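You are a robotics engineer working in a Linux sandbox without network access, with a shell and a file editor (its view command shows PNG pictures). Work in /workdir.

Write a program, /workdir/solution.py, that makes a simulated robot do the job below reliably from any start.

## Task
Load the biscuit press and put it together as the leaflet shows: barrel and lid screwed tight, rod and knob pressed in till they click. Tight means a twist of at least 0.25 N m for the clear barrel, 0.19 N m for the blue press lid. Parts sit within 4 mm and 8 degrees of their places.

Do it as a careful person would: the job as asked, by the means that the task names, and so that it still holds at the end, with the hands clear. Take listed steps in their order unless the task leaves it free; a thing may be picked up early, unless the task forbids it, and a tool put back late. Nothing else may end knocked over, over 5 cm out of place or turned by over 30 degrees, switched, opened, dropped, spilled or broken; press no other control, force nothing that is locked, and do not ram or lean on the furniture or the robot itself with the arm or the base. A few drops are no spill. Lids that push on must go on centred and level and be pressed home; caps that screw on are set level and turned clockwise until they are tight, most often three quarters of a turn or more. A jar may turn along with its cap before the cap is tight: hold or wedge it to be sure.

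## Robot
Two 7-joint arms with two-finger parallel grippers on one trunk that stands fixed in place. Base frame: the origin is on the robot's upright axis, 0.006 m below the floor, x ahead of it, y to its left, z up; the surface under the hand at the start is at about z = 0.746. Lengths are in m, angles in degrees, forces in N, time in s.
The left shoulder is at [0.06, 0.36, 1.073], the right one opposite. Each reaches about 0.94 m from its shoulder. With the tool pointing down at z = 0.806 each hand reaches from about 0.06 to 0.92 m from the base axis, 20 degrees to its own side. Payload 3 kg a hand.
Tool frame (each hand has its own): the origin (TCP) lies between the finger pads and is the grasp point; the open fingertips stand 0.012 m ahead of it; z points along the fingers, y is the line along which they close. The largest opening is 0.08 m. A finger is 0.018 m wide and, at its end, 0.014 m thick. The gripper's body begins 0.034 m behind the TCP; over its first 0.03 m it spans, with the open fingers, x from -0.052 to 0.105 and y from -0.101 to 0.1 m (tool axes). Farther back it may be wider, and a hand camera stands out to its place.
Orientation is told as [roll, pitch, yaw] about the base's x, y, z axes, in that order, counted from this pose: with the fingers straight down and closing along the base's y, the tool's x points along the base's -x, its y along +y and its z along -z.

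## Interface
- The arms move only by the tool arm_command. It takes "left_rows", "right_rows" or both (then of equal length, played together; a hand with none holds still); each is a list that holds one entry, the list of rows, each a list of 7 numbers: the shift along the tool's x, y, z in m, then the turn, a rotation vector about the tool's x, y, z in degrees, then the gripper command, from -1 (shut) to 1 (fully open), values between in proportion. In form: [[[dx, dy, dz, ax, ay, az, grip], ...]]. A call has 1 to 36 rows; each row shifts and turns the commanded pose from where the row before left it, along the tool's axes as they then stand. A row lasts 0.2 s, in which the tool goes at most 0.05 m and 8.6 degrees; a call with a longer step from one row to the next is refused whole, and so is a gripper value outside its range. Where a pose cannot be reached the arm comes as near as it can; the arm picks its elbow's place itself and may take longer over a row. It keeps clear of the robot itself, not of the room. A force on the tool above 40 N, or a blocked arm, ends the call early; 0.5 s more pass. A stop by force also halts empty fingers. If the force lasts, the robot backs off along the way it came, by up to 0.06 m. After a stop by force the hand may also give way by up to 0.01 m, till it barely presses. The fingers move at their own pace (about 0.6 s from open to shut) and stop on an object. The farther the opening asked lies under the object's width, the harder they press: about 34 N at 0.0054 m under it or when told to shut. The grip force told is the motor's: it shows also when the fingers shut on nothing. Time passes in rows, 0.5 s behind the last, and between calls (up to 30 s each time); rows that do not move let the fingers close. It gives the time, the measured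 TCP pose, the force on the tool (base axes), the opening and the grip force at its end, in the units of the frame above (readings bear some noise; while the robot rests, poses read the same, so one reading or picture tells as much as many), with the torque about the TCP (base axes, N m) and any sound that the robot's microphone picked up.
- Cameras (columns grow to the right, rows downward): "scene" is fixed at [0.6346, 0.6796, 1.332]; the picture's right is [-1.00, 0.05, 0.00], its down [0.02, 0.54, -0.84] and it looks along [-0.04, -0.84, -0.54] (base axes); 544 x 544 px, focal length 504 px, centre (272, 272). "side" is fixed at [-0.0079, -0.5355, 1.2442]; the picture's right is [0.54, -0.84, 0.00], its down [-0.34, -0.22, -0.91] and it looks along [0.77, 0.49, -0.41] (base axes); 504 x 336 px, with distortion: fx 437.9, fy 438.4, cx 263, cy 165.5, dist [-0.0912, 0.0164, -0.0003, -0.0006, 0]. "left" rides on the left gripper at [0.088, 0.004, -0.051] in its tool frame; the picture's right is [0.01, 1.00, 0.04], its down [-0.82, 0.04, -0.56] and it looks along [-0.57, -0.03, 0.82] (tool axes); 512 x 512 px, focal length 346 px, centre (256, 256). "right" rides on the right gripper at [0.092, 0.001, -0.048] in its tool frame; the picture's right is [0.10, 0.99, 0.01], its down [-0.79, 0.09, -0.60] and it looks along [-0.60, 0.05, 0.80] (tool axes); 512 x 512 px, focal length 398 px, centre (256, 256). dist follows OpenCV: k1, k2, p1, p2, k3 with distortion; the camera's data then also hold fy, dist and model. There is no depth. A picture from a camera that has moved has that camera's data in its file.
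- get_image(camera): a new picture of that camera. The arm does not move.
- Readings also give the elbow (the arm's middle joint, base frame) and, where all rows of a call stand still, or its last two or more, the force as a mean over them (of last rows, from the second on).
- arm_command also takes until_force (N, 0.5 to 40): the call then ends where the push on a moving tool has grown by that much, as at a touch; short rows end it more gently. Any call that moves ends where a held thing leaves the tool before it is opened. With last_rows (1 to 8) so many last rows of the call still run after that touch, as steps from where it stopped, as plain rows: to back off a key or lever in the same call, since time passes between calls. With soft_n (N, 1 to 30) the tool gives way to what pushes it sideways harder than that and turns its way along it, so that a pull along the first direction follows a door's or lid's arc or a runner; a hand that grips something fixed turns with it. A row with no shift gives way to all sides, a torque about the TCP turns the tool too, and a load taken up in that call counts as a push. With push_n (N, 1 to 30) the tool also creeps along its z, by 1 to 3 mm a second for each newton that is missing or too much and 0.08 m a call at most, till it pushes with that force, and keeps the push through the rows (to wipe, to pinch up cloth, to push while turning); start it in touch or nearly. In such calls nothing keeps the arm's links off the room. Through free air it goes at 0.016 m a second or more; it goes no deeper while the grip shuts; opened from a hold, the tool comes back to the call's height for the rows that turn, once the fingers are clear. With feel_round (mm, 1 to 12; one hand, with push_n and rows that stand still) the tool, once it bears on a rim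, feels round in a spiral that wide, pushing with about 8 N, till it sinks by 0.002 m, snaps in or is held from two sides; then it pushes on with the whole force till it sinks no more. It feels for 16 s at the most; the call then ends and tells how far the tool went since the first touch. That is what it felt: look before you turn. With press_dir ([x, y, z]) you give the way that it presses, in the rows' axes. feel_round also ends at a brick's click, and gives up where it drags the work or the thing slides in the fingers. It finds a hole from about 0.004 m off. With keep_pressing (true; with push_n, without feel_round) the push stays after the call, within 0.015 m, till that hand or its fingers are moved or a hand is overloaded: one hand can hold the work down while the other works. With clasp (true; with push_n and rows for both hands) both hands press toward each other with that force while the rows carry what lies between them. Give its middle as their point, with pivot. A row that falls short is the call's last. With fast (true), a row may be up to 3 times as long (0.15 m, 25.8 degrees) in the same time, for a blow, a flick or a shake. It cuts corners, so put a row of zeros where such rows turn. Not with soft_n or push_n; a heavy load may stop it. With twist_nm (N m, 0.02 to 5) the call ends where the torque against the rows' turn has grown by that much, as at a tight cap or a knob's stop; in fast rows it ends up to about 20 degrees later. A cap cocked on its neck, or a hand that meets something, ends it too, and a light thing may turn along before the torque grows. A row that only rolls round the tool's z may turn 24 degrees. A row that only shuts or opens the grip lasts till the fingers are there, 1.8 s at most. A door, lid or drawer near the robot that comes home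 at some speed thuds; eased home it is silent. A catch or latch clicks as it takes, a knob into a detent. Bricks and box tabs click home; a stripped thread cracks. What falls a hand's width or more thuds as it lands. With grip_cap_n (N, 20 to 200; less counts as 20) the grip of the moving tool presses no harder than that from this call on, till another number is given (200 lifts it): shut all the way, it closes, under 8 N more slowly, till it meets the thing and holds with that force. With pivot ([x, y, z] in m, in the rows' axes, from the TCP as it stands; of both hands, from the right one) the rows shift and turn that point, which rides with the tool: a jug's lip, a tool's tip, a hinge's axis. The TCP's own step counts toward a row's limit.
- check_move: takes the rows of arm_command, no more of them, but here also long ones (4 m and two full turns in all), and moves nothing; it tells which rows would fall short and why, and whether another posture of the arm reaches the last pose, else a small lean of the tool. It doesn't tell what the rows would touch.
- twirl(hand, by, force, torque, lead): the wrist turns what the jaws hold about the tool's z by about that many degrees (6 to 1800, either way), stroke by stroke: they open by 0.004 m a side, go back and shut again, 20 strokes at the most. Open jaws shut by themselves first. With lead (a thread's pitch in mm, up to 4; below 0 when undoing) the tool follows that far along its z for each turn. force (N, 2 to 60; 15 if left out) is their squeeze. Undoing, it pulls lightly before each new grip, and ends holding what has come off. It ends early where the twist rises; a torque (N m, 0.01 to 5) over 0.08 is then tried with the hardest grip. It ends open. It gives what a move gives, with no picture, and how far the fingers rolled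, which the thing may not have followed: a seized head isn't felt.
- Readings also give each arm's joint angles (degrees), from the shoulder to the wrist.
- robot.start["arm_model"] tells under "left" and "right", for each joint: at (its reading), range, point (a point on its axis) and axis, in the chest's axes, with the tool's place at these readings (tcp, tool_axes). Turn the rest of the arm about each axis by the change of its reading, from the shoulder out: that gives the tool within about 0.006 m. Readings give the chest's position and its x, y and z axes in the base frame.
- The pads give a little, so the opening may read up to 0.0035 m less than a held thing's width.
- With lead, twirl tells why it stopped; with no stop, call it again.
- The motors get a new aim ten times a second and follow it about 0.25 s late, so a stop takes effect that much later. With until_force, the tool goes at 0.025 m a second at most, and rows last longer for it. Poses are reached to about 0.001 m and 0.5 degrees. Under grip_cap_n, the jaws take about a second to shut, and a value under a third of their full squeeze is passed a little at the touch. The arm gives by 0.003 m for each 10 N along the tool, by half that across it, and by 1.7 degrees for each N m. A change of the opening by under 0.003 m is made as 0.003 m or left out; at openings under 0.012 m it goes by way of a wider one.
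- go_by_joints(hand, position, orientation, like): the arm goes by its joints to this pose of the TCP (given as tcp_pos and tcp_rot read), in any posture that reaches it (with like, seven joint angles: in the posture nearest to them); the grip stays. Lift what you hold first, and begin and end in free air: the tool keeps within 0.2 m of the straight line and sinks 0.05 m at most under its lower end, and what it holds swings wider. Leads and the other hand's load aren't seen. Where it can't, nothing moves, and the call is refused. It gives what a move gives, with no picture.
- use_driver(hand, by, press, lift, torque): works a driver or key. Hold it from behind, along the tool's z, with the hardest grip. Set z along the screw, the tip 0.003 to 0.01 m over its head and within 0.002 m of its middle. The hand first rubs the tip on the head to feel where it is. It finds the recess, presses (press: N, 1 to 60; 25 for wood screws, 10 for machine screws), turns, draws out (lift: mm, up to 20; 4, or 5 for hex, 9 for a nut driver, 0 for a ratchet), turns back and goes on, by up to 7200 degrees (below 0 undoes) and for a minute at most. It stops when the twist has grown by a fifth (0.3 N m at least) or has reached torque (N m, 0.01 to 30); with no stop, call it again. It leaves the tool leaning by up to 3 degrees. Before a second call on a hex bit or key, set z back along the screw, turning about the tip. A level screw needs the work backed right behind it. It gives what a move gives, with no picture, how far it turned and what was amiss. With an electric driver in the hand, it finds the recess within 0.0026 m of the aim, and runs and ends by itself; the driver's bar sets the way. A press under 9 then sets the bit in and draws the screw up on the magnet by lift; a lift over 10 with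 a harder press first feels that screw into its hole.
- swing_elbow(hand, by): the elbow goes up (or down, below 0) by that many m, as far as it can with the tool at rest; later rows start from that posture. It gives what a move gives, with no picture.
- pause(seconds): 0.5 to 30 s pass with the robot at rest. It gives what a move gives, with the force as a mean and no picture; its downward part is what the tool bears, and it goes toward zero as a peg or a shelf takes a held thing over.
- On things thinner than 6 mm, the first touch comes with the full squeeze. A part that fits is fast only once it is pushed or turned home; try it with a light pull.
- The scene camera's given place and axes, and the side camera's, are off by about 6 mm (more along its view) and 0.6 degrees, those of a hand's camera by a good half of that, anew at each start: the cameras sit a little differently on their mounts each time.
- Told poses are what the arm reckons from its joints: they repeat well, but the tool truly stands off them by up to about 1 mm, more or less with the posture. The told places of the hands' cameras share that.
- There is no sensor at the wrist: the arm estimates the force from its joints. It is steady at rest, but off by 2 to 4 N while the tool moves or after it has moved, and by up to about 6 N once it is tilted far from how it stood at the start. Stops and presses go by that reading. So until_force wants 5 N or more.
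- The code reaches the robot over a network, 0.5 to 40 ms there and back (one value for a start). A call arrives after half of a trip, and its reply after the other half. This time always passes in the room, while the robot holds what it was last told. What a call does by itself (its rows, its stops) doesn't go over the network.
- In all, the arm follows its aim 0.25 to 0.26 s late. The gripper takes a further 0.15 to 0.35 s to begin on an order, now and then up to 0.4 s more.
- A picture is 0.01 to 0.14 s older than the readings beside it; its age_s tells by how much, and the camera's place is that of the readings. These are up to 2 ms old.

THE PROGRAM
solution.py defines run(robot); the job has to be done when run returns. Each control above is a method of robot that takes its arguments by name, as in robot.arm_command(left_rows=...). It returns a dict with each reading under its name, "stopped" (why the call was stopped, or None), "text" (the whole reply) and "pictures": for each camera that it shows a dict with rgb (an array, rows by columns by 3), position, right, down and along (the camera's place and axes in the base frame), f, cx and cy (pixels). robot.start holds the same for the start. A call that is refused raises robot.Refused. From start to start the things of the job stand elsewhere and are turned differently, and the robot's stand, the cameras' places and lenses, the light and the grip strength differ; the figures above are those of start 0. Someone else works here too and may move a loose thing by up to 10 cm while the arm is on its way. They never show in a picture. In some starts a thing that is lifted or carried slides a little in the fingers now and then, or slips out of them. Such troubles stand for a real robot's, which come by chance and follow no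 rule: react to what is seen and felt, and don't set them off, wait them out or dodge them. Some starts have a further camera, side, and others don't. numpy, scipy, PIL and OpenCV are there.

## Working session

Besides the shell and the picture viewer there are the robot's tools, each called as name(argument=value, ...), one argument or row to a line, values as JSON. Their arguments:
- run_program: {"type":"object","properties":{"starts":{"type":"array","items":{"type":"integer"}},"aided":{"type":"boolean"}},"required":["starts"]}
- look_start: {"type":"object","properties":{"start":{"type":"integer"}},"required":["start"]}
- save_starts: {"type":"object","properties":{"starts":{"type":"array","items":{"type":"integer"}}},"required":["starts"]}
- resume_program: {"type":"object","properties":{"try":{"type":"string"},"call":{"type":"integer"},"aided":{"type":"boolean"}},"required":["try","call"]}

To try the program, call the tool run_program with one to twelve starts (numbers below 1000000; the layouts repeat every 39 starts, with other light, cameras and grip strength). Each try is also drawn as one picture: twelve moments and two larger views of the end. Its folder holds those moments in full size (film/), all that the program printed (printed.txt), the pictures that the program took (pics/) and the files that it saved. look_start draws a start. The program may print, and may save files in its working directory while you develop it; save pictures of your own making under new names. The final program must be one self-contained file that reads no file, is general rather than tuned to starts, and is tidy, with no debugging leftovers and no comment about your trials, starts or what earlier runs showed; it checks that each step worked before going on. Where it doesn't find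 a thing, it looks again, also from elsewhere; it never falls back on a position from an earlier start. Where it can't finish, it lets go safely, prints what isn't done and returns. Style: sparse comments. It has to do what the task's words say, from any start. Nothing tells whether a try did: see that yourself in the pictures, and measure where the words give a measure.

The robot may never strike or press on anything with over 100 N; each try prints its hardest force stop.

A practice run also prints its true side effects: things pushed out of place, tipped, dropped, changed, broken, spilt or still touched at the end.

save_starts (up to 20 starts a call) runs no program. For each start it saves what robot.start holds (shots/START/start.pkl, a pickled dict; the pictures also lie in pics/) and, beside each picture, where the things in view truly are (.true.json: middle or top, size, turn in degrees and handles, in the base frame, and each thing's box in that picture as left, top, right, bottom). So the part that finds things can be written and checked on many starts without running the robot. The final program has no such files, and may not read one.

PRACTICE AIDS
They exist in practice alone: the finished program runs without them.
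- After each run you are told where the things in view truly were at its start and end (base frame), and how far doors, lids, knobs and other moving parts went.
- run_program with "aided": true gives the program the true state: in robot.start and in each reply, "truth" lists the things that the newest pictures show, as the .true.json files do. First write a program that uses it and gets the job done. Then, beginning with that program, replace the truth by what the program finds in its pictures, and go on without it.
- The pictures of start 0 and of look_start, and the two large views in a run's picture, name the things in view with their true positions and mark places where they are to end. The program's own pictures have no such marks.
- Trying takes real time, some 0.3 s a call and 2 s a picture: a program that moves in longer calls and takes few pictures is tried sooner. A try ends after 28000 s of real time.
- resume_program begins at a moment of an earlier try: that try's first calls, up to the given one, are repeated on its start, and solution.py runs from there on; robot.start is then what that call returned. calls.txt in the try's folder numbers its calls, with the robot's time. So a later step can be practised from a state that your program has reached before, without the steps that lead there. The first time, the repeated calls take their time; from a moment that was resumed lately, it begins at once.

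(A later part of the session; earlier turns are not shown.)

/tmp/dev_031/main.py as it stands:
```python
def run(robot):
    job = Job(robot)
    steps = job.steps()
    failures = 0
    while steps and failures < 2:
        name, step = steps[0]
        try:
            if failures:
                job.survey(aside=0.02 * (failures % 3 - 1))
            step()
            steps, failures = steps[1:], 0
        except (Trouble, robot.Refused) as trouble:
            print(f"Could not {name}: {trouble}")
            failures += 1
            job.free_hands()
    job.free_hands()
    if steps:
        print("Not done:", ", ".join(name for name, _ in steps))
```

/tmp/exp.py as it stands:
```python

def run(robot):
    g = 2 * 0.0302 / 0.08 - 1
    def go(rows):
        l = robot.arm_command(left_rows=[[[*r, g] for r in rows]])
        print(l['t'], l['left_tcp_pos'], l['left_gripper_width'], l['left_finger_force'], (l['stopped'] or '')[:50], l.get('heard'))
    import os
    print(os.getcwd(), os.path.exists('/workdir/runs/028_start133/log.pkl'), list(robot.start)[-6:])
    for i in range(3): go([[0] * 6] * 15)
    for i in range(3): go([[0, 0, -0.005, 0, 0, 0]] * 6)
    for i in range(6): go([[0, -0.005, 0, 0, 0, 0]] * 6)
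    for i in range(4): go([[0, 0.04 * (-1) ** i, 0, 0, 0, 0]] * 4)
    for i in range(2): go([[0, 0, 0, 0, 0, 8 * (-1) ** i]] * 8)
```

```bash
cd /workdir; cat dev/task.py | sed -n 420,940p
```

```text
                raise Trouble(f"the {part.name} is not to be seen")
            with contextlib.suppress(Misjudged):
                if not part.inverted and (lying_too or not part.lying):
                    with contextlib.suppress(Cramped):
                        return self.pick(part, Approach(tilts), arms or self.arms)
                moved.append(self.rearrange(part, moved))
        raise Trouble(f"the {part.name} does not come to stand")

    def rearrange(self, part, moved):
        """Moves a part that lies wrong or is hard to get at, or else one of its neighbours; returns which it was."""
        if part.bar:
            for means in [self.tip_over] * part.lying + [self.drag] * (part.lying or moved.count(part) < 2):
                with contextlib.suppress(Cramped):
                    means(part)
                    return part
        neighbours = [other for other in self.scene.placed() if other not in (part, *moved, *self.press)
                      and not other.stand and np.linalg.norm(other.centre - part.centre) < 0.14]
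        neighbours.sort(key=lambda other: np.linalg.norm(other.centre - part.centre))
        resorts = [(one, Approach((*TILTS, 47), skew))
                   for one in (part, *neighbours) for skew in (SKEWS if one.directed else [0])]
        for one, approach in [(part, Approach((-32, -27, 47, 42) if part.inverted else TILTS)), *resorts]:
            try:
                arm = self.pick(one, approach, self.arms)
            except Cramped:
                continue
            self.set_down(arm)
            return one
        self.scene.mistakes[part].append(part.centre)
        raise Trouble(f"the {part.name} cannot be taken")

    def summit(self):
        return max(top_of(part)[2] for part in self.press)

    def seat(self, part, loose=False):
        """The height of the part's middle in the press."""
        fitting = FITTINGS[part.name]
        base = self.parts.get(fitting.base)
        bottom = base.centre[2] - base.length / 2 if base and base.name != "foot" else self.scene.table
        return bottom + mm(fitting.seat + loose * fitting.proud) + part.length / 2

    def entry(self, arm, mate, yaw):
        """The tool pose that holds the part upright over its mate, level with the top of the press."""
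        (part, grip), = arm.load.items()
        tool = np.linalg.inv(grip)
        middle = [*top_of(mate)[:2], self.summit() + part.length / 2]
        return shift(middle) @ turn(Z * (yaw + 90 - heading(tool[:3, 1]))) @ tool

    def present(self, arm, mate):
        """Holds the part over its mate and has the other hand look at both; returns the tool's yaw."""
        part, = arm.load
        # The hand keeps out of the watcher's way; the handle goes crosswise to the hand that will steady the rod.
        hand = np.concatenate([corners(*box) for box in body_boxes(arm)])
        options = []
        for yaw in YAWS:
            entry = self.entry(arm, mate, yaw)
            bulk = (hand @ entry[:3, :3].T @ circle(arm.other.sign * BEARINGS).T).max()
            options.append((500 * bulk + 5 * bool(part.bar) * abs((yaw + 90) % 180 - 90), arm, [raised(entry, 0.03)]))
        yaw = heading(self.plan.go(options, arm.width)[1][0][:3, 1]) - 90
        self.sight(arm, mate, self.side_views(arm.other, top_of(mate)))
        if part.name not in ("rod", "dough"):  # the rod is watched going in, and the dough creeps out of its light grip
            with contextlib.suppress(Cramped):
                self.plan.park(arm.other)
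        return yaw

    def add(self, name):
        part = self.parts[name]
        try:
            if part not in self.press:
                self.insert(part)
        except Slipped:
            if np.linalg.norm((part.centre - self.press[0].centre)[:2]) > 0.02:
                raise
            self.free_hands()
            self.enrol(part)  # it may have dropped into its place
        return self.check(part)

    def enrol(self, part):
        mate = self.parts[FITTINGS[part.name].mate]
        part.pose = shift([*mate.centre[:2], self.seat(part, True)]) @ turn(Z * heading(part.pose[:3, 0]))
        part.stand = 0
        self.press.append(part)

    def insert(self, part):
        mate = self.parts[FITTINGS[part.name].mate]
        arm = self.take(part, lying_too=part.name == "rod")
        self.rig.clicks = 0
        for reach in (1, 2):
            entry = self.entry(arm, mate, self.present(arm, mate))
            for height in (0.008, 0.004):
                arm.trim(raised(entry, height), step=0.008)
            if self.sink(arm, entry, spiral(reach, 0.0008)):
                break
            if part.name in THREADED and self.caught(arm):
                break
            arm.trim(raised(arm.pose, entry[2, 3] + 0.03 - arm.pose[2, 3]), step=0.01)
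        else:
            raise Trouble(f"the {part.name} does not go in")
        if part.name == "disc":  # it is too thin to be guided in
            arm.align(raised(entry, arm.pose[2, 3] - entry[2, 3]))
        self.release(arm, 0.01)
        self.enrol(part)
        arm.nudge(Z * (self.summit() + 0.05 - arm.pose[2, 3]), step=0.015)

    def sink(self, arm, entry, pattern):
        """Lowers the held part from the entry pose as far as the fingers can go, feeling for the way in."""
        part, = arm.load
        threaded = part.name in THREADED
        depth = self.summit() + part.length / 2 - (self.seat(part) + 0.002 if threaded else self.seat(part, True))
        if part.name in ("disc", "dough", "piston"):
            spare = 0.004 if part.name == "dough" else 0.001
            depth = min(depth, lowest(finger_boxes(0), entry) - self.summit() - spare)
        elif part.name == "collar":
            depth = entry[2, 3] + 0.028 - self.summit()
        slack = mm(10) - 0.0045 if threaded else 0.004
        goal, hops, ledge = raised(entry, -depth), iter(pattern), np.inf
        for _ in range(45):
            if (hop := next(hops, None)) is None:
                break
            aim = shift(hop) @ goal
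            arm.trim(raised(aim, max(0, arm.pose[2, 3] - goal[2, 3] - 0.0015)))
            if part.name == "rod" and not self.enters_hub(arm, raised(aim, depth - 0.005)):
                arm.nudge(Z * 0.009)
                continue
            arrived = arm.lower(aim)
            short = arm.pose[2, 3] - goal[2, 3]
            if short < ledge - 0.004:
                goal, hops, ledge = aim, iter(pattern[1:]), short
            if arrived or short < slack or threaded and short < min(ledge - 0.0013, slack + 0.002):
                return True
            ledge = max(ledge, short)
            arm.nudge(Z * 0.005)
        return False

    def caught(self, arm):
        """Whether the held part's thread has taken hold right at the rim: the press then comes up with it."""
        self.plan.watch(arm.other, top_of(self.press[-1]), arm.other.sign * BEARINGS[1])
        arm.nudge(Z * 0.004)
        try:
            return self.astray(self.view(arm.other), 0.012)[2] > 0.004
        finally:
            arm.lower(raised(arm.pose, -0.01))

    def enters_hub(self, arm, goal):
        """The piston yields on the soft dough, so only the camera tells whether the rod pushes it down."""
        piston = self.parts["piston"]
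        arm.lower(goal)
        view = self.side_view(self.view(arm.other))
        return fit([piston], [view], [0.001, 0.001, 0.005, 0, 0, 0, 0], cover=arm.load).motion[2, 3] > -0.002

    def check(self, part):
        arm, watcher = self.roles()
        if part.name == "disc":
            views = self.circle_round(arm, part, tool_pose(part.centre, -30 * arm.sign), 0.07)
        else:
            views = self.side_views(watcher, part.centre)
        nominal = part.pose
        pose, score = self.refined(part, views)
        part.pose = nominal if part not in self.scene.marks() else pose
        if score < 0.29:
            self.press.remove(part)
            raise Trouble(f"the {part.name} is not in its place")
        return views

    def look_over_press(self, arm):
        top = max(self.press, key=lambda part: top_of(part)[2])
        self.locate_press(arm, self.circle_round(arm, top, tool_pose(top.centre, -30 * arm.sign)))

    # Work for two hands

    def roles(self):
        """The arm that works on the press, and the one that holds it."""
        self.withdraw()
        arm = max(self.arms, key=lambda one: one.sign * self.press[0].centre[1])
        return arm, arm.other

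    def holds(self, holder, point, yaws=SIDEWAYS, tilts=(88,)):
        options = []
        for yaw, tilt in itertools.product(yaws, tilts):
            tool = pads_at(point, yaw * holder.sign, tilt)
            cost = 0.7 * abs(yaw - yaws[0]) + 3 * abs(tilt - tilts[0])
            options.append((cost, holder, [backed(tool, 0.09), backed(tool, 0.04), tool]))
        return options

    @contextlib.contextmanager
    def steadied(self, holder, part, height, width, yaws=SIDEWAYS, tilts=(88,), back=0):
        """Holds the press from the side at that height."""
        opening = min(OPEN, mm(width) + 0.04)
        options = self.holds(holder, [*part.centre[:2], height], yaws, tilts)
        poses = self.plan.go(options, opening, self.press, alone=True)[1]
        astray = self.astray(self.view(holder), 0.012)
        if abs(astray[2]) > 0.006:
            raise Trouble("the press is not at the height it should be")
        start, near, tool = shift(astray * [1, 1, 0]) @ poses
        holder.move(near, step=0.02)
        self.reach(holder, backed(tool, back), start)
        try:
            for _ in range(3):
                if self.grip(holder, part, width):
                    break
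                holder.jaws(opening)
                holder.nudge(Z * 0.0015)
            else:
                raise Trouble(f"the {part.name} could not be held")
            yield
        finally:
            holder.aim = holder.pose
            holder.jaws(opening)
            holder.move(backed(holder.aim, 0.09), step=0.02)

    @contextlib.contextmanager
    def enclosed(self, arm, part, yaws, tilt, span):
        """Has the open fingers round a part of the press, midway in a stroke."""
        opening = 2 * part.radius + 0.02
        options = []
        for yaw in yaws:
            tool = pads_at(top_of(part) - Z * mm(FITTINGS[part.name].depth), yaw * arm.sign, tilt)
            above = raised(tool, max(0.035, self.summit() - tool[2, 3] - 0.015))
            stroke = [turn(Z * span * share, part.centre) @ tool for share in (0, 0.5, -0.5)]
            options.append((abs(yaw - yaws[0]), arm, [above, *stroke]))
        above, middle = self.plan.go(options, opening, self.press)[1][:2]
        self.reach(arm, middle, above)
        try:
            yield middle
        finally:
            arm.load, arm.aim = {}, arm.pose
            arm.jaws(opening)
            arm.nudge(Z * (above[2, 3] - middle[2, 3]), step=0.02)

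    def screw(self, arm, part, middle, span, turned=0, holder=None):
        """Turns the part clockwise in strokes, until it is tight against the holder or, without one, nearly home."""
        def at(angle, depth=0):
            return turn(Z * angle, part.centre) @ raised(middle, -depth - sunk)

        def twist():
            return abs(holder.reading("torque")[2] - slack)

        sunk = strains = 0
        for _ in range(18):
            arm.jaws(2 * part.radius + 0.02)
            angle = (middle[:3, :3] @ between(middle, arm.pose)[1])[2]
            arm.aim = arm.pose
            arm.move(*[at(a) for a in np.linspace(angle, span / 2, int(abs(span / 2 - angle) / 8) + 2)[1:]])
            slack = holder and holder.reading("torque")[2]
            if not self.grip(arm, part):
                raise Trouble(f"the fingers missed the {part.name}")
            arm.move(at(span / 2, 0.003))
            level, angle, bound = arm.pose[2, 3], span / 2, False
            while angle > 8 - span / 2 and not bound:
                pace = 8 if turned < 500 else 3
                angles = np.arange(angle - pace, -span / 2 - 1, -pace)
                if arm.move(*[at(a, 0.003 + PITCH * (span / 2 - a) / 360) for a in angles], twist_nm=0.4):
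                    break
                bound = not holder
                for step in range(12 * bool(holder)):
                    arm.move(turn(Z * -1.5, part.centre) @ arm.aim)
                    if twist() > max(TIGHT - 0.04 * strains, 0.4):  # a weak grip slips before it reaches the full twist
                        return sunk + level - arm.pose[2, 3]
                    if step > 3 and twist() < 0.2:
                        break
                    strains += step > 3 and twist() > 0.33
                angle = (middle[:3, :3] @ between(middle, arm.pose)[1])[2]
            sunk += level - arm.pose[2, 3]
            turned += span
            arm.nudge(Z * (arm.pose[2, 3] - arm.aim[2, 3]))
            if not holder and (bound or turned >= 720 and sunk > (0.004 if turned < 960 else 0.001)):
                return sunk
        raise Trouble(f"the {part.name} does not get tight")

    def unscrew(self, arm, axis):
        """Lifts the held part off its mate. If the other hand comes up too, the thread has caught and is undone."""
        part, = arm.load
        for _ in range(16):
            start = arm.aim = arm.pose
            limit = arm.other.pose[2, 3] + 0.0017
            if all(arm.move(raised(start, up), step=0.003) and arm.other.pose[2, 3] < limit for up in (0.008, 0.014)):
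                arm.nudge(Z * 0.03, step=0.005)
                return
            stroke = [turn(Z * angle, axis) @ raised(start, 0.002) for angle in range(0, 31, 5)]
            arm.move(*stroke, step=0.003)
            arm.jaws(OPEN)
            arm.move(*stroke[::-1], start)
            self.grip(arm, part)
        self.release(arm)
        raise Trouble(f"the {part.name} does not come off")

    def tighten_barrel(self):
        foot, barrel = self.parts["foot"], self.parts["barrel"]
        arm, holder = self.roles()
        self.look_over_press(arm)
        # The foot is too low to be held on the table, so the press is lifted for the last turn.
        options = [(500 * lift + cost, *option) for lift in (0.055, 0.08, 0.11, 0.15, 0.2)
                   for cost, *option in self.holds(holder, foot.centre + Z * lift)]
        lift = self.plan.rank(options, OPEN, self.press, alone=True)[0][1][-1][2, 3] - foot.centre[2] + 0.005
        with self.enclosed(arm, barrel, (-90, -75, -105), 0, 120) as middle:
            self.screw(arm, barrel, middle, 120)
            barrel.pose[2, 3], middle[2, 3] = self.seat(barrel), arm.pose[2, 3]
            arm.load = {part: np.linalg.solve(arm.pose, part.pose) for part in self.press}
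            try:
                arm.move(raised(arm.pose, 0.01), raised(middle, lift), step=0.02)
                arm.load = {}
                with self.steadied(holder, foot, foot.centre[2], 57):
                    self.screw(arm, barrel, arm.pose, 80, 720, holder)
            finally:
                arm.load = {}
                if arm.gripping():
                    landing = raised(arm.pose, middle[2, 3] - arm.pose[2, 3])
                    arm.trim(raised(landing, 0.03), step=0.02)
                    arm.lower(raised(landing, -0.01))
                for part in self.press:
                    part.pose = shift([*part.centre[:2], self.seat(part)])

    def holding_barrel(self, holder):
        barrel = self.parts["barrel"]
        return self.steadied(holder, barrel, top_of(barrel)[2] - mm(10) - 0.02, 46, *BARREL_HOLD)

    def tighten_lid(self):
        lid = self.parts["lid"]
        arm, holder = self.roles()
        self.look_over_press(arm)
        with self.enclosed(arm, lid, LID_YAWS, LID_TILT, 80) as middle, self.holding_barrel(holder):
            self.screw(arm, lid, middle, 80, 0, holder)
        lid.pose[2, 3] = self.seat(lid)

    def try_on(self, arm, entry):
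        """How far below its mate's rim the held part sinks."""
        def lands(offset):
            arm.trim(shift(offset) @ raised(entry, arm.pose[2, 3] - entry[2, 3]))
            arm.lower(shift(offset) @ raised(entry, -0.015))
            return arm.pose[2, 3]

        arm.trim(raised(entry, 0.008), step=0.01)
        rim = level = lands(X * 0.006)
        for hop in spiral(3, 0.001):
            arm.nudge(Z * 0.005)
            rim, level = max(rim, level), lands(hop)
            if level < rim - 0.002:
                return rim - min(lands(hop + 0.0008 * side) for side in (X, Y, -X, -Y, 0 * X))
        return 0

    def try_lid(self):
        """The barrel's ends look alike, but only one takes the lid's thread: over the other the lid slides home."""
        barrel, lid = self.parts["barrel"], self.parts["lid"]
        self.set_down(self.take(barrel, lying_too=True), self.work_spots(barrel, [lid]))
        press, self.press[:] = self.press[:], [barrel]
        try:
            self.look_over_press(self.roles()[0])
            arm = self.take(lid, arms=[holder.other for holder in self.holders(barrel.centre, [barrel, lid])])
            home = lid.centre * [1, 1, 0]
            self.present(arm, barrel)
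            entries = [self.entry(arm, barrel, yaw * arm.sign) for yaw in LID_YAWS]
            options = [(10 * rank, arm, [raised(entry, 0.03), entry, turn(Z * 30, barrel.centre) @ entry])
                       for rank, entry in enumerate(entries)]
            entry = self.plan.go(options, arm.width, [barrel])[1][1]
            with self.holding_barrel(arm.other):
                sunk = self.try_on(arm, entry)
                self.unscrew(arm, barrel.centre)
        finally:
            self.press[:] = press
        if sunk > mm(10) - 0.002:
            barrel.pose = barrel.pose @ turn(X * 180)
        barrel.reversible = sunk < 0.001
        self.set_down(arm, [home])
        if barrel.reversible:
            raise Trouble("the lid did not go onto the barrel")

    def click(self, arm, part, top):
        """Presses a part home with shut fingertips, while the other hand takes the load off the dough."""
        # Turned askew to the holder, the hand passes beside the holder's camera.
        tools = [tool_pose(top + Z * 0.022, heading(-arm.other.pose[:3, 2]) + askew) for askew in (42, -42)]
        above = self.plan.go([(0, arm, [raised(tool, 0.03), tool]) for tool in tools], 0, self.press, alone=True)[1][1]
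        arm.trim(above, step=0.015)
        arm.lower(raised(above, -0.02))
        level = arm.pose[2, 3]
        for _ in range(12):
            arm.nudge(-Z * 0.002, step=0.001)
            if self.rig.clicks or abs(arm.reading("force")[2]) > 35 or level - arm.pose[2, 3] > 0.0035:
                break
        arm.move(raised(above, 0.04), step=0.015)
        part.pose[2, 3] = self.seat(part, not self.rig.clicks)

    @contextlib.contextmanager
    def perched(self, holder):
        """Rests the held piston on the barrel's rim, which bears more than the fingers can; yields how far it moved."""
        home = holder.pose
        up, aside = Z * (mm(20) + 0.006), mm(17) * unit(home[:3, 2] * [-1, -1, 0])
        holder.move(shift(up) @ home, shift(up + aside) @ home, step=0.004)
        holder.lower(shift(aside + Z * mm(15)) @ home)
        try:
            yield aside + Z * mm(20)
        finally:
            holder.trim(shift(up + aside + Z * 0.004) @ home, step=0.004)
            for hop in spiral(2, 0.0008):
                holder.trim(shift(up + hop) @ home, step=0.004)
                if holder.lower(shift(hop + Z * 0.005) @ home):
                    break
                holder.nudge(Z * 0.005)
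            holder.lower(shift(hop) @ home)

    # The job

    def stand_foot(self):
        foot = self.parts["foot"]
        self.touch_table(next(self.scene.free_spots((0.5, 0))))
        arm = self.take(foot)
        self.set_down(arm, self.work_spots(foot, self.parts.values()))
        for each in (arm, arm.other):
            self.calibrate(each)
        self.press.append(foot)

    def fit_disc(self):
        disc = self.parts["disc"]
        views = self.add("disc")
        # The star's edges in the two pictures coincide on the disc's seat only if it lies flat.
        patch = square(22, mm(0.5)) + top_of(disc)
        overlap = max(coincidence(views, patch + Z * rise) for rise in np.linspace(-0.003, 0.003, 13))
        rise = self.disc_rise() if overlap > 0.36 else np.inf
        if abs(rise) < 0.004:
            return
        self.press.remove(disc)
        if rise > 0:
            self.tip_out_disc(heading(leaning(disc, views, disc.centre + Z * 0.007, [27], 0.0015, self.press)[:3, 2]))
        raise Trouble("the disc did not lie flat in the foot")

    def disc_rise(self):
        """How far above the disc's place in the foot the fingertips come to rest."""
        disc = self.parts["disc"]
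        top = np.array([*self.parts["foot"].centre[:2], self.seat(disc) + disc.length / 2])
        return self.feel_level(top, 0.007) - top[2]

    def tip_out_disc(self, low_side):
        """A cocked disc jams when it is pressed, so it is let out just over the table."""
        foot, disc = self.parts["foot"], self.parts["disc"]
        home, disc.pose = foot.centre * [1, 1, 0], self.scene.resting(disc, disc.pose)
        arm = self.pick(foot, Approach((-20, -10, 0), 0, low_side + np.arange(-60, 61, 15)), self.arms)
        tilts = np.linspace(0, 110, 8) + np.degrees(np.arcsin(arm.pose[2, 0]))
        spots = zip(range(3), self.scene.free_spots((0.48, 0.2 * arm.sign)))
        options = []
        for (rank, spot), yaw, height in itertools.product(spots, YAWS, (0.06, 0.09, 0.12)):
            point = spot + Z * (self.scene.table + height)
            options.append((25 * rank + 1000 * height, arm, [tool_pose(point, yaw, tilt) for tilt in tilts]))
        with contextlib.suppress(Cramped):
            poses = self.plan.go(options, arm.width)[1]
            arm.move(*poses, swing=5)
            arm.move(*poses[::-1])
        disc.pose = self.scene.resting(disc, shift(foot.centre))
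        self.set_down(arm, [home])
        if self.disc_rise() > -0.004:
            self.enrol(disc)

    def fit_barrel(self):
        if self.parts["barrel"].reversible:
            self.try_lid()
        self.add("barrel")
        self.tighten_barrel()

    def fit_rod(self):
        rod, piston = self.parts["rod"], self.parts["piston"]
        self.add("rod")
        for support in (lambda _: contextlib.nullcontext(0), self.perched):
            arm, holder = self.roles()
            with self.steadied(holder, piston, self.scene.table + mm(115) + 0.011, 20), support(holder) as moved:
                self.click(arm, rod, top_of(rod) + moved)
            if self.rig.clicks:
                return
        raise Trouble("the rod did not click")

    def fit_lid(self):
        self.add("lid")
        self.tighten_lid()

    def fit_knob(self):
        knob = self.parts["knob"]
        self.add("knob")
        arm, holder = self.roles()
        with self.steadied(holder, self.parts["rod"], self.scene.table + mm(161.5), 12, tilts=(92,), back=0.002):
            self.click(arm, knob, top_of(knob))
        if not self.rig.clicks:
            raise Trouble("the knob did not click")
        self.check(knob)

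    def free_hands(self):
        for arm in self.arms:
            load = list(arm.load)
            if load and arm.gripping():
                with contextlib.suppress(Trouble):
                    self.plan.park(arm.other)
                with contextlib.suppress(Trouble):
                    self.set_down(arm)
            if arm.load and arm.gripping():
                with contextlib.suppress(Trouble):
                    arm.lower(raised(arm.pose, self.scene.table - load[0].surface()[:, 2].min()))
                self.release(arm)
            for part in load:
                part.pose = self.scene.resting(part, part.pose)
            arm.load = {}
        with contextlib.suppress(Trouble):
            self.withdraw()

    def withdraw(self):
        upper, lower = sorted(self.arms, key=lambda one: -one.pose[2, 3])
        with contextlib.suppress(Cramped):
            self.plan.park(upper)
        self.plan.park(lower)
        self.plan.park(upper)

    def steps(self):
        return [
            ("look over the table", self.survey),
            ("stand the foot", self.stand_foot),
            ("lay in the star disc", self.fit_disc),
            ("screw in the barrel", self.fit_barrel),
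            ("load the dough", lambda: self.add("dough")),
            ("put in the piston", lambda: self.add("piston")),
            ("click in the rod", self.fit_rod),
            ("screw on the lid", self.fit_lid),
            ("slip on the collar", lambda: self.add("collar")),
            ("slip on the handle", lambda: self.add("handle")),
            ("click on the knob", self.fit_knob),
        ]
```

```bash
cd /workdir; grep -v "clear_fits\|travel\|circle_round\|fit locate" runs/093_start5016/trace.txt | cut -c1-150 | head -75; cat dev/main.py; cat exp.py
```

```text
 > pick 2275 handle  
 < pick 2281 TROUBLE the handle lies otherwise than it seemed
  . 2283 JOINTS l 1408 [26 -24 -30 134 -12 86 2] [-5 -20 -3 134 -4 85 -7] 
  . 2291 lower/trim l 15 1422 [556.1 72.7 769.6] [-0 30 -5] F [-4 -3 4] Tz -0.26 0.18 w 31.9 0.0 !! {'stopped': 'stopped in row 14 (left hand):'} 
  . 2292 lower/nudge l 3 1423 [556.6 72.5 769.6] [-0 30 -5] F [-6 -2 11] Tz -0.26 0.18 w 31.9 0.0  
  . 2293 lower/nudge l 1 1424 [556.0 73.1 769.8] [-0 30 -5] F [-4 -3 4] Tz -0.28 0.18 w 31.9 0.1  
  . 2294 rearrange/drag l 25 1429 [611.1 27.2 769.4] [-0 30 -5] F [-5 -1 8] Tz -0.1 0.2 w 31.9 0.1  
  . 2295 drag/nudge l 3 1430 [609.5 27.3 797.4] [-0 30 -5] F [-4 -2 1] Tz -0.19 0.19 w 31.9 0.3  
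  . 2304 lower/trim l 14 1450 [608.9 28.4 769.6] [0 -20 176] F [-4 -2 2] Tz -0.17 0.22 w 31.7 0.0 !! {'stopped': 'stopped in row 14 (left hand):'} 
  . 2305 lower/nudge l 3 1452 [609.4 28.1 769.4] [0 -20 176] F [-4 -2 8] Tz -0.13 0.23 w 31.7 0.1  
  . 2306 lower/nudge l 1 1452 [608.4 28.6 769.6] [0 -20 176] F [-3 -3 2] Tz -0.23 0.21 w 31.7 0.2  
  . 2307 rearrange/drag l 25 1458 [642.9 -31.5 769.3] [0 -20 176] F [-3 -2 5] Tz -0.1 0.2 w 31.7 0.1  
  . 2308 drag/nudge l 3 1459 [642.7 -30.8 798.5] [0 -20 176] F [-3 -2 1] Tz -0.13 0.2 w 31.7 0.1  
  . 2317 lower/trim r 14 1479 [640.7 -31.3 768.0] [0 10 -4] F [0 -1 2] Tz 0.09 -0.18 w 31.9 0.6 !! {'stopped': 'stopped in row 14 (right hand)'} 
  . 2318 lower/nudge r 3 1480 [640.8 -31.4 767.9] [0 10 -4] F [-1 -0 7] Tz 0.09 -0.17 w 31.9 0.2  
  . 2319 lower/nudge r 1 1481 [640.3 -32.4 768.0] [0 10 -4] F [0 0 1] Tz 0.18 -0.18 w 31.9 0.2  
  . 2320 rearrange/drag r 25 1487 [652.9 -98.8 768.1] [0 10 -4] F [2 4 5] Tz 0.2 -0.33 w 31.9 0.1  
  . 2321 drag/nudge r 3 1488 [652.7 -100.0 795.2] [0 10 -4] F [-2 1 0] Tz 0.03 -0.32 w 31.8 0.0  
  . 2330 lower/trim r 15 1506 [658.0 -98.6 766.7] [-0 0 -4] F [1 0 0] Tz 0.14 -0.25 w 31.7 0.0 !! {'stopped': 'stopped in row 15 (right hand)'} 
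  . 2331 lower/nudge r 3 1507 [658.3 -98.5 766.7] [-0 0 -4] F [0 1 5] Tz 0.14 -0.25 w 31.7 0.1  
  . 2332 lower/nudge r 1 1508 [657.3 -98.6 766.6] [-0 0 -4] F [2 0 1] Tz 0.14 -0.25 w 31.7 0.1  
  . 2333 rearrange/drag r 25 1513 [646.0 -166.3 766.6] [0 -0 -4] F [0 4 4] Tz 0.18 -0.15 w 31.7 0.1  
  . 2334 drag/nudge r 3 1514 [645.5 -167.6 795.0] [0 0 -4] F [1 2 1] Tz -0.02 -0.26 w 31.7 0.2  
  . 2336 JOINTS r 1519 [22 -21 -28 132 -11 89 -1] [-6 -18 -4 132 -5 88 -8] 
  . 2344 lower/trim r 14 1532 [646.3 -168.8 766.7] [0 0 -2] F [2 0 3] Tz 0.36 -0.2 w 31.7 0.1 !! {'stopped': 'stopped in row 14 (right hand)'} 
  . 2345 lower/nudge r 3 1533 [646.5 -168.2 766.5] [-0 0 -2] F [-0 1 8] Tz 0.17 -0.18 w 31.7 0.0  
  . 2346 lower/nudge r 1 1534 [645.6 -168.8 766.7] [-0 0 -2] F [1 2 2] Tz 0.16 -0.19 w 31.7 0.0  
  . 2347 rearrange/drag r 25 1540 [610.8 -228.9 766.6] [-0 0 -2] F [1 3 5] Tz 0.14 -0.18 w 31.7 0.2  
  . 2348 drag/nudge r 3 1541 [609.9 -229.2 795.2] [-0 0 -2] F [1 1 1] Tz 0.08 -0.26 w 31.7 0.0  
  . 2357 lower/trim r 15 1558 [611.0 -229.4 766.8] [-0 0 -3] F [2 1 2] Tz -0.09 -0.12 w 31.9 0.1 !! {'stopped': 'stopped in row 15 (right hand)'} 
  . 2358 lower/nudge r 3 1559 [611.2 -229.3 766.8] [0 -0 -3] F [4 1 8] Tz -0.08 -0.12 w 31.9 0.1  
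  . 2359 lower/nudge r 1 1560 [610.5 -229.5 766.8] [-0 0 -3] F [2 1 2] Tz -0.05 -0.12 w 31.9 0.0  
  . 2360 rearrange/drag r 25 1565 [622.1 -296.7 766.9] [0 0 -3] F [-0 1 7] Tz 0.08 -0.12 w 31.9 0.1  
  . 2361 drag/nudge r 3 1566 [621.5 -297.6 795.3] [-0 0 -3] F [2 2 -0] Tz 0.08 -0.12 w 31.9 0.0  
  . 2363 JOINTS r 1571 [29 -24 -35 133 -14 89 2] [-5 -19 -4 133 -5 87 -8] 
  . 2371 reach/trim r 7 1585 [622.1 -259.1 752.6] [-0 45 87] F [-1 2 0] Tz 0.2 -0.19 w 32.1 0.0  
  . 2372 grip/jaws r 1 1586 [622.1 -259.1 752.6] [-0 45 87] F [-1 2 0] Tz 0.2 -0.2 w 19.1 0.1  
  . 2373 grip/jaws r 1 1587 [622.1 -259.1 752.5] [-0 45 87] F [-0 3 0] Tz 0.2 -0.19 w 17.0 29.1  
  . 2374 rearrange/tip_over r 36 1595 [656.9 -349.4 810.9] [39 -38 61] F [0 -0 2] Tz 0.22 -0.27 w 17.0 29.4  
  . 2375 tip_over/jaws r 1 1596 [657.1 -349.5 810.9] [39 -38 61] F [1 1 2] Tz 0.22 -0.27 w 79.5 0.1  
  . 2376 tip_over/nudge r 6 1598 [677.4 -349.7 861.2] [39 -38 61] F [4 2 0] Tz 0.4 -0.31 w 79.5 0.1  
  . 2378 JOINTS r 1603 [-64 -29 47 132 12 89 -27] [-6 -19 -4 132 -4 88 -8] 
 > pick 2378 handle  
  . 2386 reach/trim r 5 1614 [641.5 -341.8 750.5] [-0 -0 -9] F [-0 2 1] Tz 0.25 -0.18 w 39.5 0.0  
  . 2387 grip/jaws r 1 1616 [641.4 -341.9 750.6] [0 -0 -9] F [0 2 1] Tz 0.09 -0.19 w 27.5 0.0  
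  . 2388 grip/jaws r 1 1616 [641.4 -341.9 750.6] [0 -0 -9] F [0 2 1] Tz 0.1 -0.18 w 22.7 28.3  
  . 2389 pick/nudge r 3 1618 [640.6 -342.2 780.7] [0 -0 -8] F [2 1 0] Tz -0.14 -0.13 w 22.7 29.0  
  . 2391 gripping/squeeze r 2 1624 [610.5 -269.9 927.5] [0 0 -7] F [-1 1 1] Tz 0.02 -0.16 w 0.0 23.0  
  . 2392 gripping/squeeze r 2 1625 [610.5 -269.9 927.5] [0 0 -7] F [-1 1 1] Tz 0.02 -0.15 w 0.0 22.9  
  . 2393 gripping/squeeze r 2 1626 [610.5 -269.9 927.5] [0 0 -7] F [-1 1 1] Tz 0.02 -0.14 w 0.0 22.9  
CRASH Traceback (most recent call last):
  File "solution.py", line 2274, in run
    _run(Spy(robot))
    ~~~~^^^^^^^^^^^^
  File "solution.py", line 2142, in run
    steps = job.steps()
  File "solution.py", line 2263, in steps
    exec(open("/workdir/exp.py").read(), globals(), dict(s=s)); return []
    ~~~~^^^^^^^^^^^^^^^^^^^^^^^^^^^^^^^^^^^^^^^^^^^^^^^^^^^^^^
  File "<string>", line 8, in <module>
  File "<string>", line 7, in go
  File "solution.py", line 1685, in add
    self.insert(part)
    ~~~~~~~~~~~^^^^^^
  File "solution.py", line 1704, in insert
    entry = self.entry(arm, mate, self.present(arm, mate))
                                  ~~~~~~~~~~~~^^^^^^^^^^^
  File "solution.py", line 1674, in present
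    yaw = heading(self.plan.go(options, arm.width)[1][0][:3, 1]) - 90
                  ~~~~~~~~~~~~^^^^^^^^^^^^^^^^^^^^
  File "solution.py", line 1104, in go
    ~~~~~~~~~~~^^^^^^^^^^^^^^^^^^^^^^^^^^^^^^^^^^^^^^^^^^^^
    if not arm.follow(best[1]):
           ~~~~~~~~~~^^^^^^^^^
  File "solution.py", line 204, in follow


def run(robot):
    job = Job(robot)
    steps = job.steps()
    failures = 0
    while steps and failures < 8:
        name, step = steps[0]
        try:
            if failures:
                job.survey(aside=0.02 * (failures % 3 - 1))
            step()
            steps, failures = steps[1:], 0
        except Exception as trouble:  # whatever went wrong, the hands let go safely and the table is looked over anew
            print(f"Trouble while trying to {name}: {trouble}")
            failures += 1
            job.free_hands()
    job.free_hands()
    print("Not done: " + ", ".join(name for name, _ in steps) if steps else "The press is loaded and put together.")
def go(s):
    for a in s.arms: a.opening=0.08; a.load={}
    s.rig.robot.get_image(camera='scene')
    d=np.array(T['foot']['centre'])-s.press[0].centre; d[2]=0
    for p in s.press: p.pose=shift(d)@p.pose
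    h=s.parts['handle']; t=T['handle']; h.pose=s.scene.resting(h,shift(t['centre'])@turn(Z*t['yaw']))
    s.add('handle')
go(s)
```

```bash
cd /workdir; rm -f resume.txt; cat dev/find.py dev/view.py
```

```text
Fit = collections.namedtuple("Fit", "motion growth mount score worst")


def edges(part, pose, view, spacing, cover):
    points, tangents = part.outline(pose, view.position, spacing)
    shown = np.ones(len(points), bool)
    for other in cover:
        if other is not part and other.colour is not CLEAR:
            shown &= ~other.hides(points, view.position, other.pose)
    return points[shown], view.normals(points[shown], tangents[shown])


def match(part, pose, view, offsets, cover=(), spacing=5):
    """How well the picture shows the part at each offset from the pose, and how much of it is in sight there."""
    points, normals = edges(part, pose, view, spacing, cover)
    if len(points) < 6:
        return np.zeros((2, len(offsets)))
    moves = np.float32(view.project(pose[:3, 3] + offsets) - view.project(pose[:3, 3]))[:, None]
    pixels = moves + np.float32(view.project(points))
    u, v = np.float32(normals.T)
    free = sample(view.free, pixels)
    grain = sample(view.grain, pixels)
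    score = (free * (grain[..., 0] * (u * u - v * v) + grain[..., 1] * 2 * u * v)).sum(1) / (free.sum(1) + 2)
    pixels = moves + np.float32(view.project(part.patch(pose)))
    tint = np.maximum(view.likeness(part.colour, pixels), 0.5 - sample(view.free, pixels)).mean(1)
    return score.clip(0) * np.minimum(1, tint / 0.6), np.clip(2 * free.mean(1) - 0.6, 0, 1)


def square(count, step):
    line = np.arange(-count, count + 1) * step
    return np.stack(np.meshgrid(line, line, [0]), -1).reshape(-1, 3)


def search(part, views, rests, cells, cover=()):
    """Scores and poses, best first, of the part in any of its resting poses near any of the cells."""
    middle = rests[0][:3, 3]
    seen = np.array([view.sees(cells + middle) for view in views])
    probes = part.patch(rests[0])[::3] if len(rests) == 1 else [middle]
    alike = np.max([[view.likeness(part.colour, view.project(cells + probe)) for probe in probes] for view in views], 1)
    likely = (seen * alike).sum(0) > 0.6 * seen.sum(0)
    offsets = square(8, 0.0025)
    found = []
    for tile in np.unique(np.round(cells[likely] / 0.035), axis=0) * 0.035:
        near = sorted((view for view in views if view.sees(tile + middle + offsets[::36]).mean() > 0.3),
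                      key=lambda view: np.linalg.norm(view.position - tile - middle))[:4]
        for rest in rests * bool(near):
            total, weight = 0, 0.5
            for view in near:
                score, sight = match(part, shift(tile) @ rest, view, offsets, cover)
                total += sight * (0.8 * cv2.dilate(score.reshape(17, 17), np.ones((3, 3))).ravel() + 0.2 * score)
                weight += sight
                if (total / weight).max() < 0.14 and weight.min() > 1.4:
                    break
            found.append(((total / weight).max(), shift(tile + offsets[(total / weight).argmax()]) @ rest))
    return sorted(found, key=lambda item: -item[0])


def agreement(items, views, offsets, cover=(), spacing=5):
    """How well all the views show the items, which are parts with their poses, at each offset."""
    score, sight = np.stack([match(*item, view, offsets, cover, spacing) for item in items for view in views], 1)
    return (score * sight).sum(0) / (sight.sum(0) + 0.3)


def coincidence(views, points):
    """How alike two views show the edges at the points."""
    return np.corrcoef([np.linalg.norm(sample(view.grain, view.project(points)), axis=1) for view in views])[0, 1]


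def settle(part, views, pose, rise, cover=()):
    """The best score within a few mm of the pose, and the pose that has it."""
    offsets = np.concatenate([square(7, 0.0005) + Z * height for height in np.arange(-rise, rise + 1e-6, 0.00075)])
    scores = agreement([(part, pose)], views, offsets, cover, 2.5) * (1 - 18 * np.linalg.norm(offsets, axis=1))
    return scores.max(), shift(offsets[scores.argmax()]) @ pose


def leaning(part, views, centre, tilts, rise, cover=()):
    """The pose near the centre that matches best, among those that lean by one of the tilts."""
    leans = {tuple(circle(side) * tilt) for side in range(0, 360, 30) for tilt in tilts}
    found = [settle(part, views, shift(centre) @ turn(lean), rise, cover) for lean in leans]
    return max(found, key=lambda item: item[0])[1]


def nearest_edges(view, pixels, normals, reach):
    """How far along each normal the picture's edge lies, and how clear it is."""
    steps = np.arange(-reach - 2, reach + 2.1, 0.5)
    across = pixels[:, None] + steps[:, None] * normals[:, None]
    along = normals[:, None, ::-1] * [1, -1]
    profile = sample(view.image, np.stack([across + along * side for side in (-2, -1, 0, 1, 2)])).mean(0)
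    slope = np.linalg.norm(ndimage.gaussian_filter1d(profile, 1.3, axis=1, order=1, mode="nearest"), axis=2)
    before, at, after = slope[:, :-2], slope[:, 1:-1], slope[:, 2:]
    clarity = at ** 2 / (at ** 2 + 3 ** 2 + 0.1 * at.max(1, keepdims=True) ** 2) * (at >= before) * (at > after)
    clarity *= (sample(view.free, across[:, 1:-1]) > 0.99) & (sample(view.free, pixels[:, None]) > 0.99)
    pick = np.arange(len(pixels)), (clarity * np.exp(-(steps[1:-1] / reach) ** 2)).argmax(1)
    distance = steps[1:-1][pick[1]] + 0.5 * vertex(-before[pick], -at[pick], -after[pick])
    return distance, clarity[pick]


def fit(group, views, freedom, slack=(0, 0), axes=np.eye(3), cover=(), roam=0.006):
    """Draws a rigid group of parts onto the edges in the views.

    freedom is the expected spread of its shift and turn in the given axes and of its scale, slack that of the mounts.
    Returns the motion of the group, its change of scale, the change of the last view's mount, and how well it matches,
    on the whole and at worst."""
    mounts = [id(view.error) for view in views]
    slots = [slice(7 + 6 * mounts.index(mount), 13 + 6 * mounts.index(mount)) for mount in mounts]
    spread = np.concatenate([freedom, *[np.repeat(slack, 3)] * len(views)])
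    centre = group[-1].centre
    state = np.zeros(len(spread))

    def update():
        for view, slot in zip(views, slots):
            view.mount(view.error + state[slot])
        motion = shift(axes @ state[:3]) @ turn(axes @ state[3:6], centre)
        grow = shift(centre) @ np.diag([*[1 + state[6]] * 3, 1]) @ shift(-centre)
        return motion, [(part, motion @ grow @ part.pose) for part in group]

    motion, posed = update()
    for reach in [0, 5] * bool(roam) + [3, 2, 2]:
        rows, gaps, weights = [], [], []
        for view, slot in zip(views, slots):
            if not reach:
                step = 1.3 * np.linalg.norm(view.position - centre) / view.focal
                offsets = square(int(roam / step) + 1, step) @ view.axes
                jump = offsets[sum(np.prod(match(*item, view, offsets, cover), 0) for item in posed).argmax()]
            for part, pose in posed:
                points, normals = edges(part, pose, view, 1.5, cover)
                pixels = view.project(points)
                if reach:
                    gap, clarity = nearest_edges(view, pixels, normals, reach)
                else:
                    gap, clarity = (normals * (view.project(points + jump) - pixels)).sum(1), view.sees(points)
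                sight, lever = points - view.position, points - centre
                outward = (normals * (pixels - view.centre)).sum(1)
                rate = view.focal * normals @ view.axes[:2] - np.outer(outward, view.axes[2])
                rate /= np.maximum(sight @ view.axes[2], 0.005)[:, None]
                row, tool = np.zeros((len(points), len(state))), view.tool[:3, :3]
                row[:, :6] = np.hstack([rate @ axes, np.radians(np.cross(lever, rate)) @ axes])
                row[:, 6] = (lever * rate).sum(1)
                row[:, slot] = -np.hstack([rate @ tool, np.radians(np.cross(sight, rate)) @ tool])
                rows.append(row * spread)
                gaps.append(gap + row @ state)
                weights.append(clarity)
        rows, gaps, weights = map(np.concatenate, (rows, gaps, weights))
        solution = state / np.maximum(spread, 1e-9)
        for width in np.geomspace(reach, 0.5, 7) if reach else (100, 30, 10):
            trust = rows.T * weights / (1 + ((gaps - rows @ solution) / width) ** 2) ** 2
            solution = np.linalg.solve(trust @ rows + (2 if reach else 100) * np.eye(len(state)), trust @ gaps)
        state = solution * spread
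        motion, posed = update()
    score, sight = np.hstack([match(*item, view, np.zeros((1, 3)), cover) for view in views for item in posed])
    for view in views:
        view.mount(view.error)
    overall, worst = score @ sight / (sight.sum() + 0.1), score[sight > 0.3].min(initial=1)
    return Fit(motion, state[6], state[slots[-1]], overall, worst)


def fit_either_way(part, views, freedom, slack, **options):
    """Fits a loose part, and turns it over if that explains clearly more edges; returns its pose and the fit."""
    found = []
    for part.pose in [part.pose @ turn(X * 180)] * (part.one_sided and not part.lying) + [part.pose]:
        result = fit([part], views, freedom, slack, **options)
        count = sum(len(edges(part, part.pose, view, 2.5, ())[0]) for view in views) * (1 + 0.08 * part.pose[2, 2])
        found.append((count, result.motion @ part.pose, result))
    chance = max(result.score for _, _, result in found) / 2
    return max(found, key=lambda item: item[0] * (item[2].score - chance))[1:]


def clear_fits(part, views, rests, slack):
    """Searches close views for a part that has rolled or toppled; returns the poses and fits that leave no doubt."""
    expected, found = part.pose, []
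    cells = square(5, 0.008) + part.centre * [1, 1, 0]
    for score, part.pose in search(part, [view.shrunk(0.375) for view in views], rests, cells)[:4]:
        if score > 0.15:
            freedom = 0.005, 0.005, 0.0007, 0, 0, 8 * part.directed, 0.01
            found.append(fit_either_way(part, views, freedom, slack, roam=0.004))
    part.pose = expected
    return [(pose, result) for pose, result in found if result.score > (0.33 if part.bar else 0.5)]


def corners(low, high):
    return np.stack(np.meshgrid(*np.transpose([low, high])), -1).reshape(-1, 3)


def finger_boxes(width):
    """Opposite corners of the pads and of the fingers above them, in the tool frame."""
    boxes = np.array([[[-9, 0, -5], [9, 14, 12]], [[-10.5, 2, -34], [10.5, 25, -5]]]) / 1000 + Y * width / 2
    return np.sort(np.concatenate([boxes, boxes * [1, -1, 1]]), axis=1)


def sample(image, pixels):
    flat = np.zeros((pixels.size // 512 + 1, 256, 2), np.float32)
    flat.reshape(-1)[:pixels.size] = pixels.reshape(-1)
    values = cv2.remap(image, flat, None, cv2.INTER_LINEAR).reshape(-1, *image.shape[2:])
    return values[:pixels.size // 2].reshape(pixels.shape[:-1] + image.shape[2:])


def vertex(before, at, after):
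    """Where between three samples their parabola is lowest."""
    return np.clip((before - after) / (2 * (before + after - 2 * at) + 1e-6), -0.5, 0.5)


class View:
    """One picture of a hand camera. All its pictures share the error of its mount (shift and turn, tool axes)."""

    def __init__(self, picture, tool, width, error):
        self.picture, self.tool, self.width, self.error = picture, tool, width, error
        self.told = shift(picture["position"])
        self.told[:3, :3] = np.transpose([picture["right"], picture["down"], picture["along"]])
        self.focal, self.centre = picture["f"], np.array([picture["cx"], picture["cy"]]) - 0.5
        self.mount(error)
        self.free = np.zeros(np.shape(picture["rgb"])[:2], np.float32)
        self.free[3:-3, 3:-3] = 1
        for low, high in finger_boxes(width):
            self.blank(apply(tool, corners(low - 0.003, high + 0.003)))

    @property
    def image(self):
        return np.asarray(self.picture["rgb"], np.float32)

    def shrunk(self, factor):
        small = {key: self.picture[key] * factor for key in ("f", "cx", "cy")}
        small["rgb"] = cv2.resize(self.image, None, fx=factor, fy=factor, interpolation=cv2.INTER_AREA)
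        return View({**self.picture, **small}, self.tool, self.width, self.error)

    def mount(self, error):
        self.position = self.told[:3, 3] + self.tool[:3, :3] @ error[:3]
        self.axes = (turn(self.tool[:3, :3] @ error[3:]) @ self.told)[:3, :3].T

    def displace(self, vector):
        self.told = shift(vector) @ self.told
        self.mount(self.error)

    def project(self, points):
        local = (points - self.position) @ self.axes.T
        return self.focal * local[..., :2] / np.maximum(local[..., 2:], 0.005) + self.centre

    def rays(self, pixels):
        return (pixels - self.centre) / self.focal @ self.axes[:2] + self.axes[2]

    def normals(self, points, tangents):
        along = unit(self.project(points + tangents * 1e-4) - self.project(points))
        return along[:, ::-1] * [1, -1]

    def blank(self, points):
        cv2.fillConvexPoly(self.free, cv2.convexHull(self.project(points).astype(np.int32)), 0)

    def sees(self, points):
        return sample(self.free, self.project(points)) > 0.99

    def hues(self):
        smooth = cv2.GaussianBlur(self.image, (0, 0), 1) + 8
        red, green, blue = cv2.split(smooth)
        light = smooth.mean(2)
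        return np.log(np.dstack([red / green, blue / green, light / np.median(light[::4, ::4])]))

    def likeness(self, colour, pixels):
        low, high = np.transpose(colour).astype(np.float32)
        hues = sample(self.hues, pixels)
        from_above = self.axes[2, 2] < -0.55  # the sides of things lie in shade
        beyond = np.maximum(low - hues, hues - high).clip(0) @ np.float32([12, 8, 3 * from_above])
        return (1 - beyond).clip(0)

    def glints(self):
        """How much brighter than its surroundings the brightest spot near each pixel is."""
        blue = np.log(self.image[..., 2] + 8)
        return cv2.dilate(cv2.GaussianBlur(blue, (0, 0), 1.5) - cv2.GaussianBlur(blue, (0, 0), 7), np.ones((9, 9)))

    def shows_table(self, points):
        """Which of the points fall on pixels of the table's colour."""
        middle = square(20, 0.0075) * [1, 3, 1] + [0.6, 0, TABLE]
        middle = middle[self.sees(middle)]
        if not len(middle):
            return np.zeros(len(points), bool)
        table = np.median(sample(self.hues, self.project(middle)), 0)
        return (np.abs(sample(self.hues, self.project(points)) - table) < [0.08, 0.1, 0.6]).all(1)

    def grain(self):
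        """The doubled angle of the edges' normals, as vectors whose length saturates with contrast."""
        smooth = cv2.GaussianBlur(np.sqrt(self.image + 8), (0, 0), 1)
        du, dv = cv2.Sobel(smooth, -1, 1, 0, scale=1 / 8), cv2.Sobel(smooth, -1, 0, 1, scale=1 / 8)
        uu, vv, uv = (cv2.GaussianBlur(product.mean(2), (0, 0), 0.8) for product in (du * du, dv * dv, du * dv))
        return np.dstack([uu - vv, 2 * uv]) / (uu + vv + 0.1 ** 2)[..., None]


def stereo(view, others):
    """Sweeps level planes through pictures taken side by side; gives the table's height and the points above it."""
    def detail(one):
        light = np.sqrt(one.image + 8)
        return cv2.GaussianBlur(light, (0, 0), 0.9) - cv2.GaussianBlur(light, (0, 0), 5)

    def height(index):
        return view.position[2] - 1 / (0.7 + 0.06 * index)

    def landing(pixels, level):
        rays = view.rays(pixels)
        return view.position + rays * ((level - view.position[2]) / rays[:, 2])[:, None]

    frame = np.float32([[128, 64], [384, 64], [384, 256], [128, 256]])
    levels = height(np.arange(135))
    own, details = detail(view), [detail(other) for other in others]
    size, costs = own.shape[1::-1], np.empty((len(levels), *view.free[::2, ::2].shape), np.float32)
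    for level, layer in zip(levels, costs):
        cost, valid = 0, view.free
        for other, image in zip(others, details):
            warp = cv2.getPerspectiveTransform(np.float32(other.project(landing(frame, level))), frame)
            cost = cost + cv2.absdiff(cv2.warpPerspective(image, warp, size), own)
            valid = valid * cv2.warpPerspective(other.free, warp, size, flags=cv2.INTER_NEAREST)
        layer[:] = cv2.blur(cv2.transform(cost, np.ones((1, 3))) + 1000 * (1 - valid), (7, 7))[::2, ::2]

    near = np.flatnonzero(np.abs(levels - TABLE) < 0.045)
    judged = costs[near].max(0) < 15
    votes = np.log(costs[near][:, judged] + 0.01).mean(1)
    top = 1 + votes[1:-1].argmin()
    table = height(near[top] + vertex(*votes[top - 1:top + 2]))

    best = 1 + costs[1:-1].argmin(0)
    around = np.take_along_axis(costs, best + np.arange(-1, 2)[:, None, None], 0)
    sure = judged & (around[1] < 0.65 * costs[levels < table + 0.005].min(0))
    np.put_along_axis(costs, (best + np.arange(-3, 4)[:, None, None]).clip(0, len(levels) - 1), 99, 0)
    sure &= around[1] < 0.7 * costs.min(0)  # no other height fits nearly as well
    rows, columns = np.nonzero(cv2.filterSpeckles(np.int16(best * sure), 0, 14, 1)[0])
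    level = height(best + vertex(*around))[rows, columns]
    return table, landing(2.0 * np.stack([columns, rows], 1), level)
```

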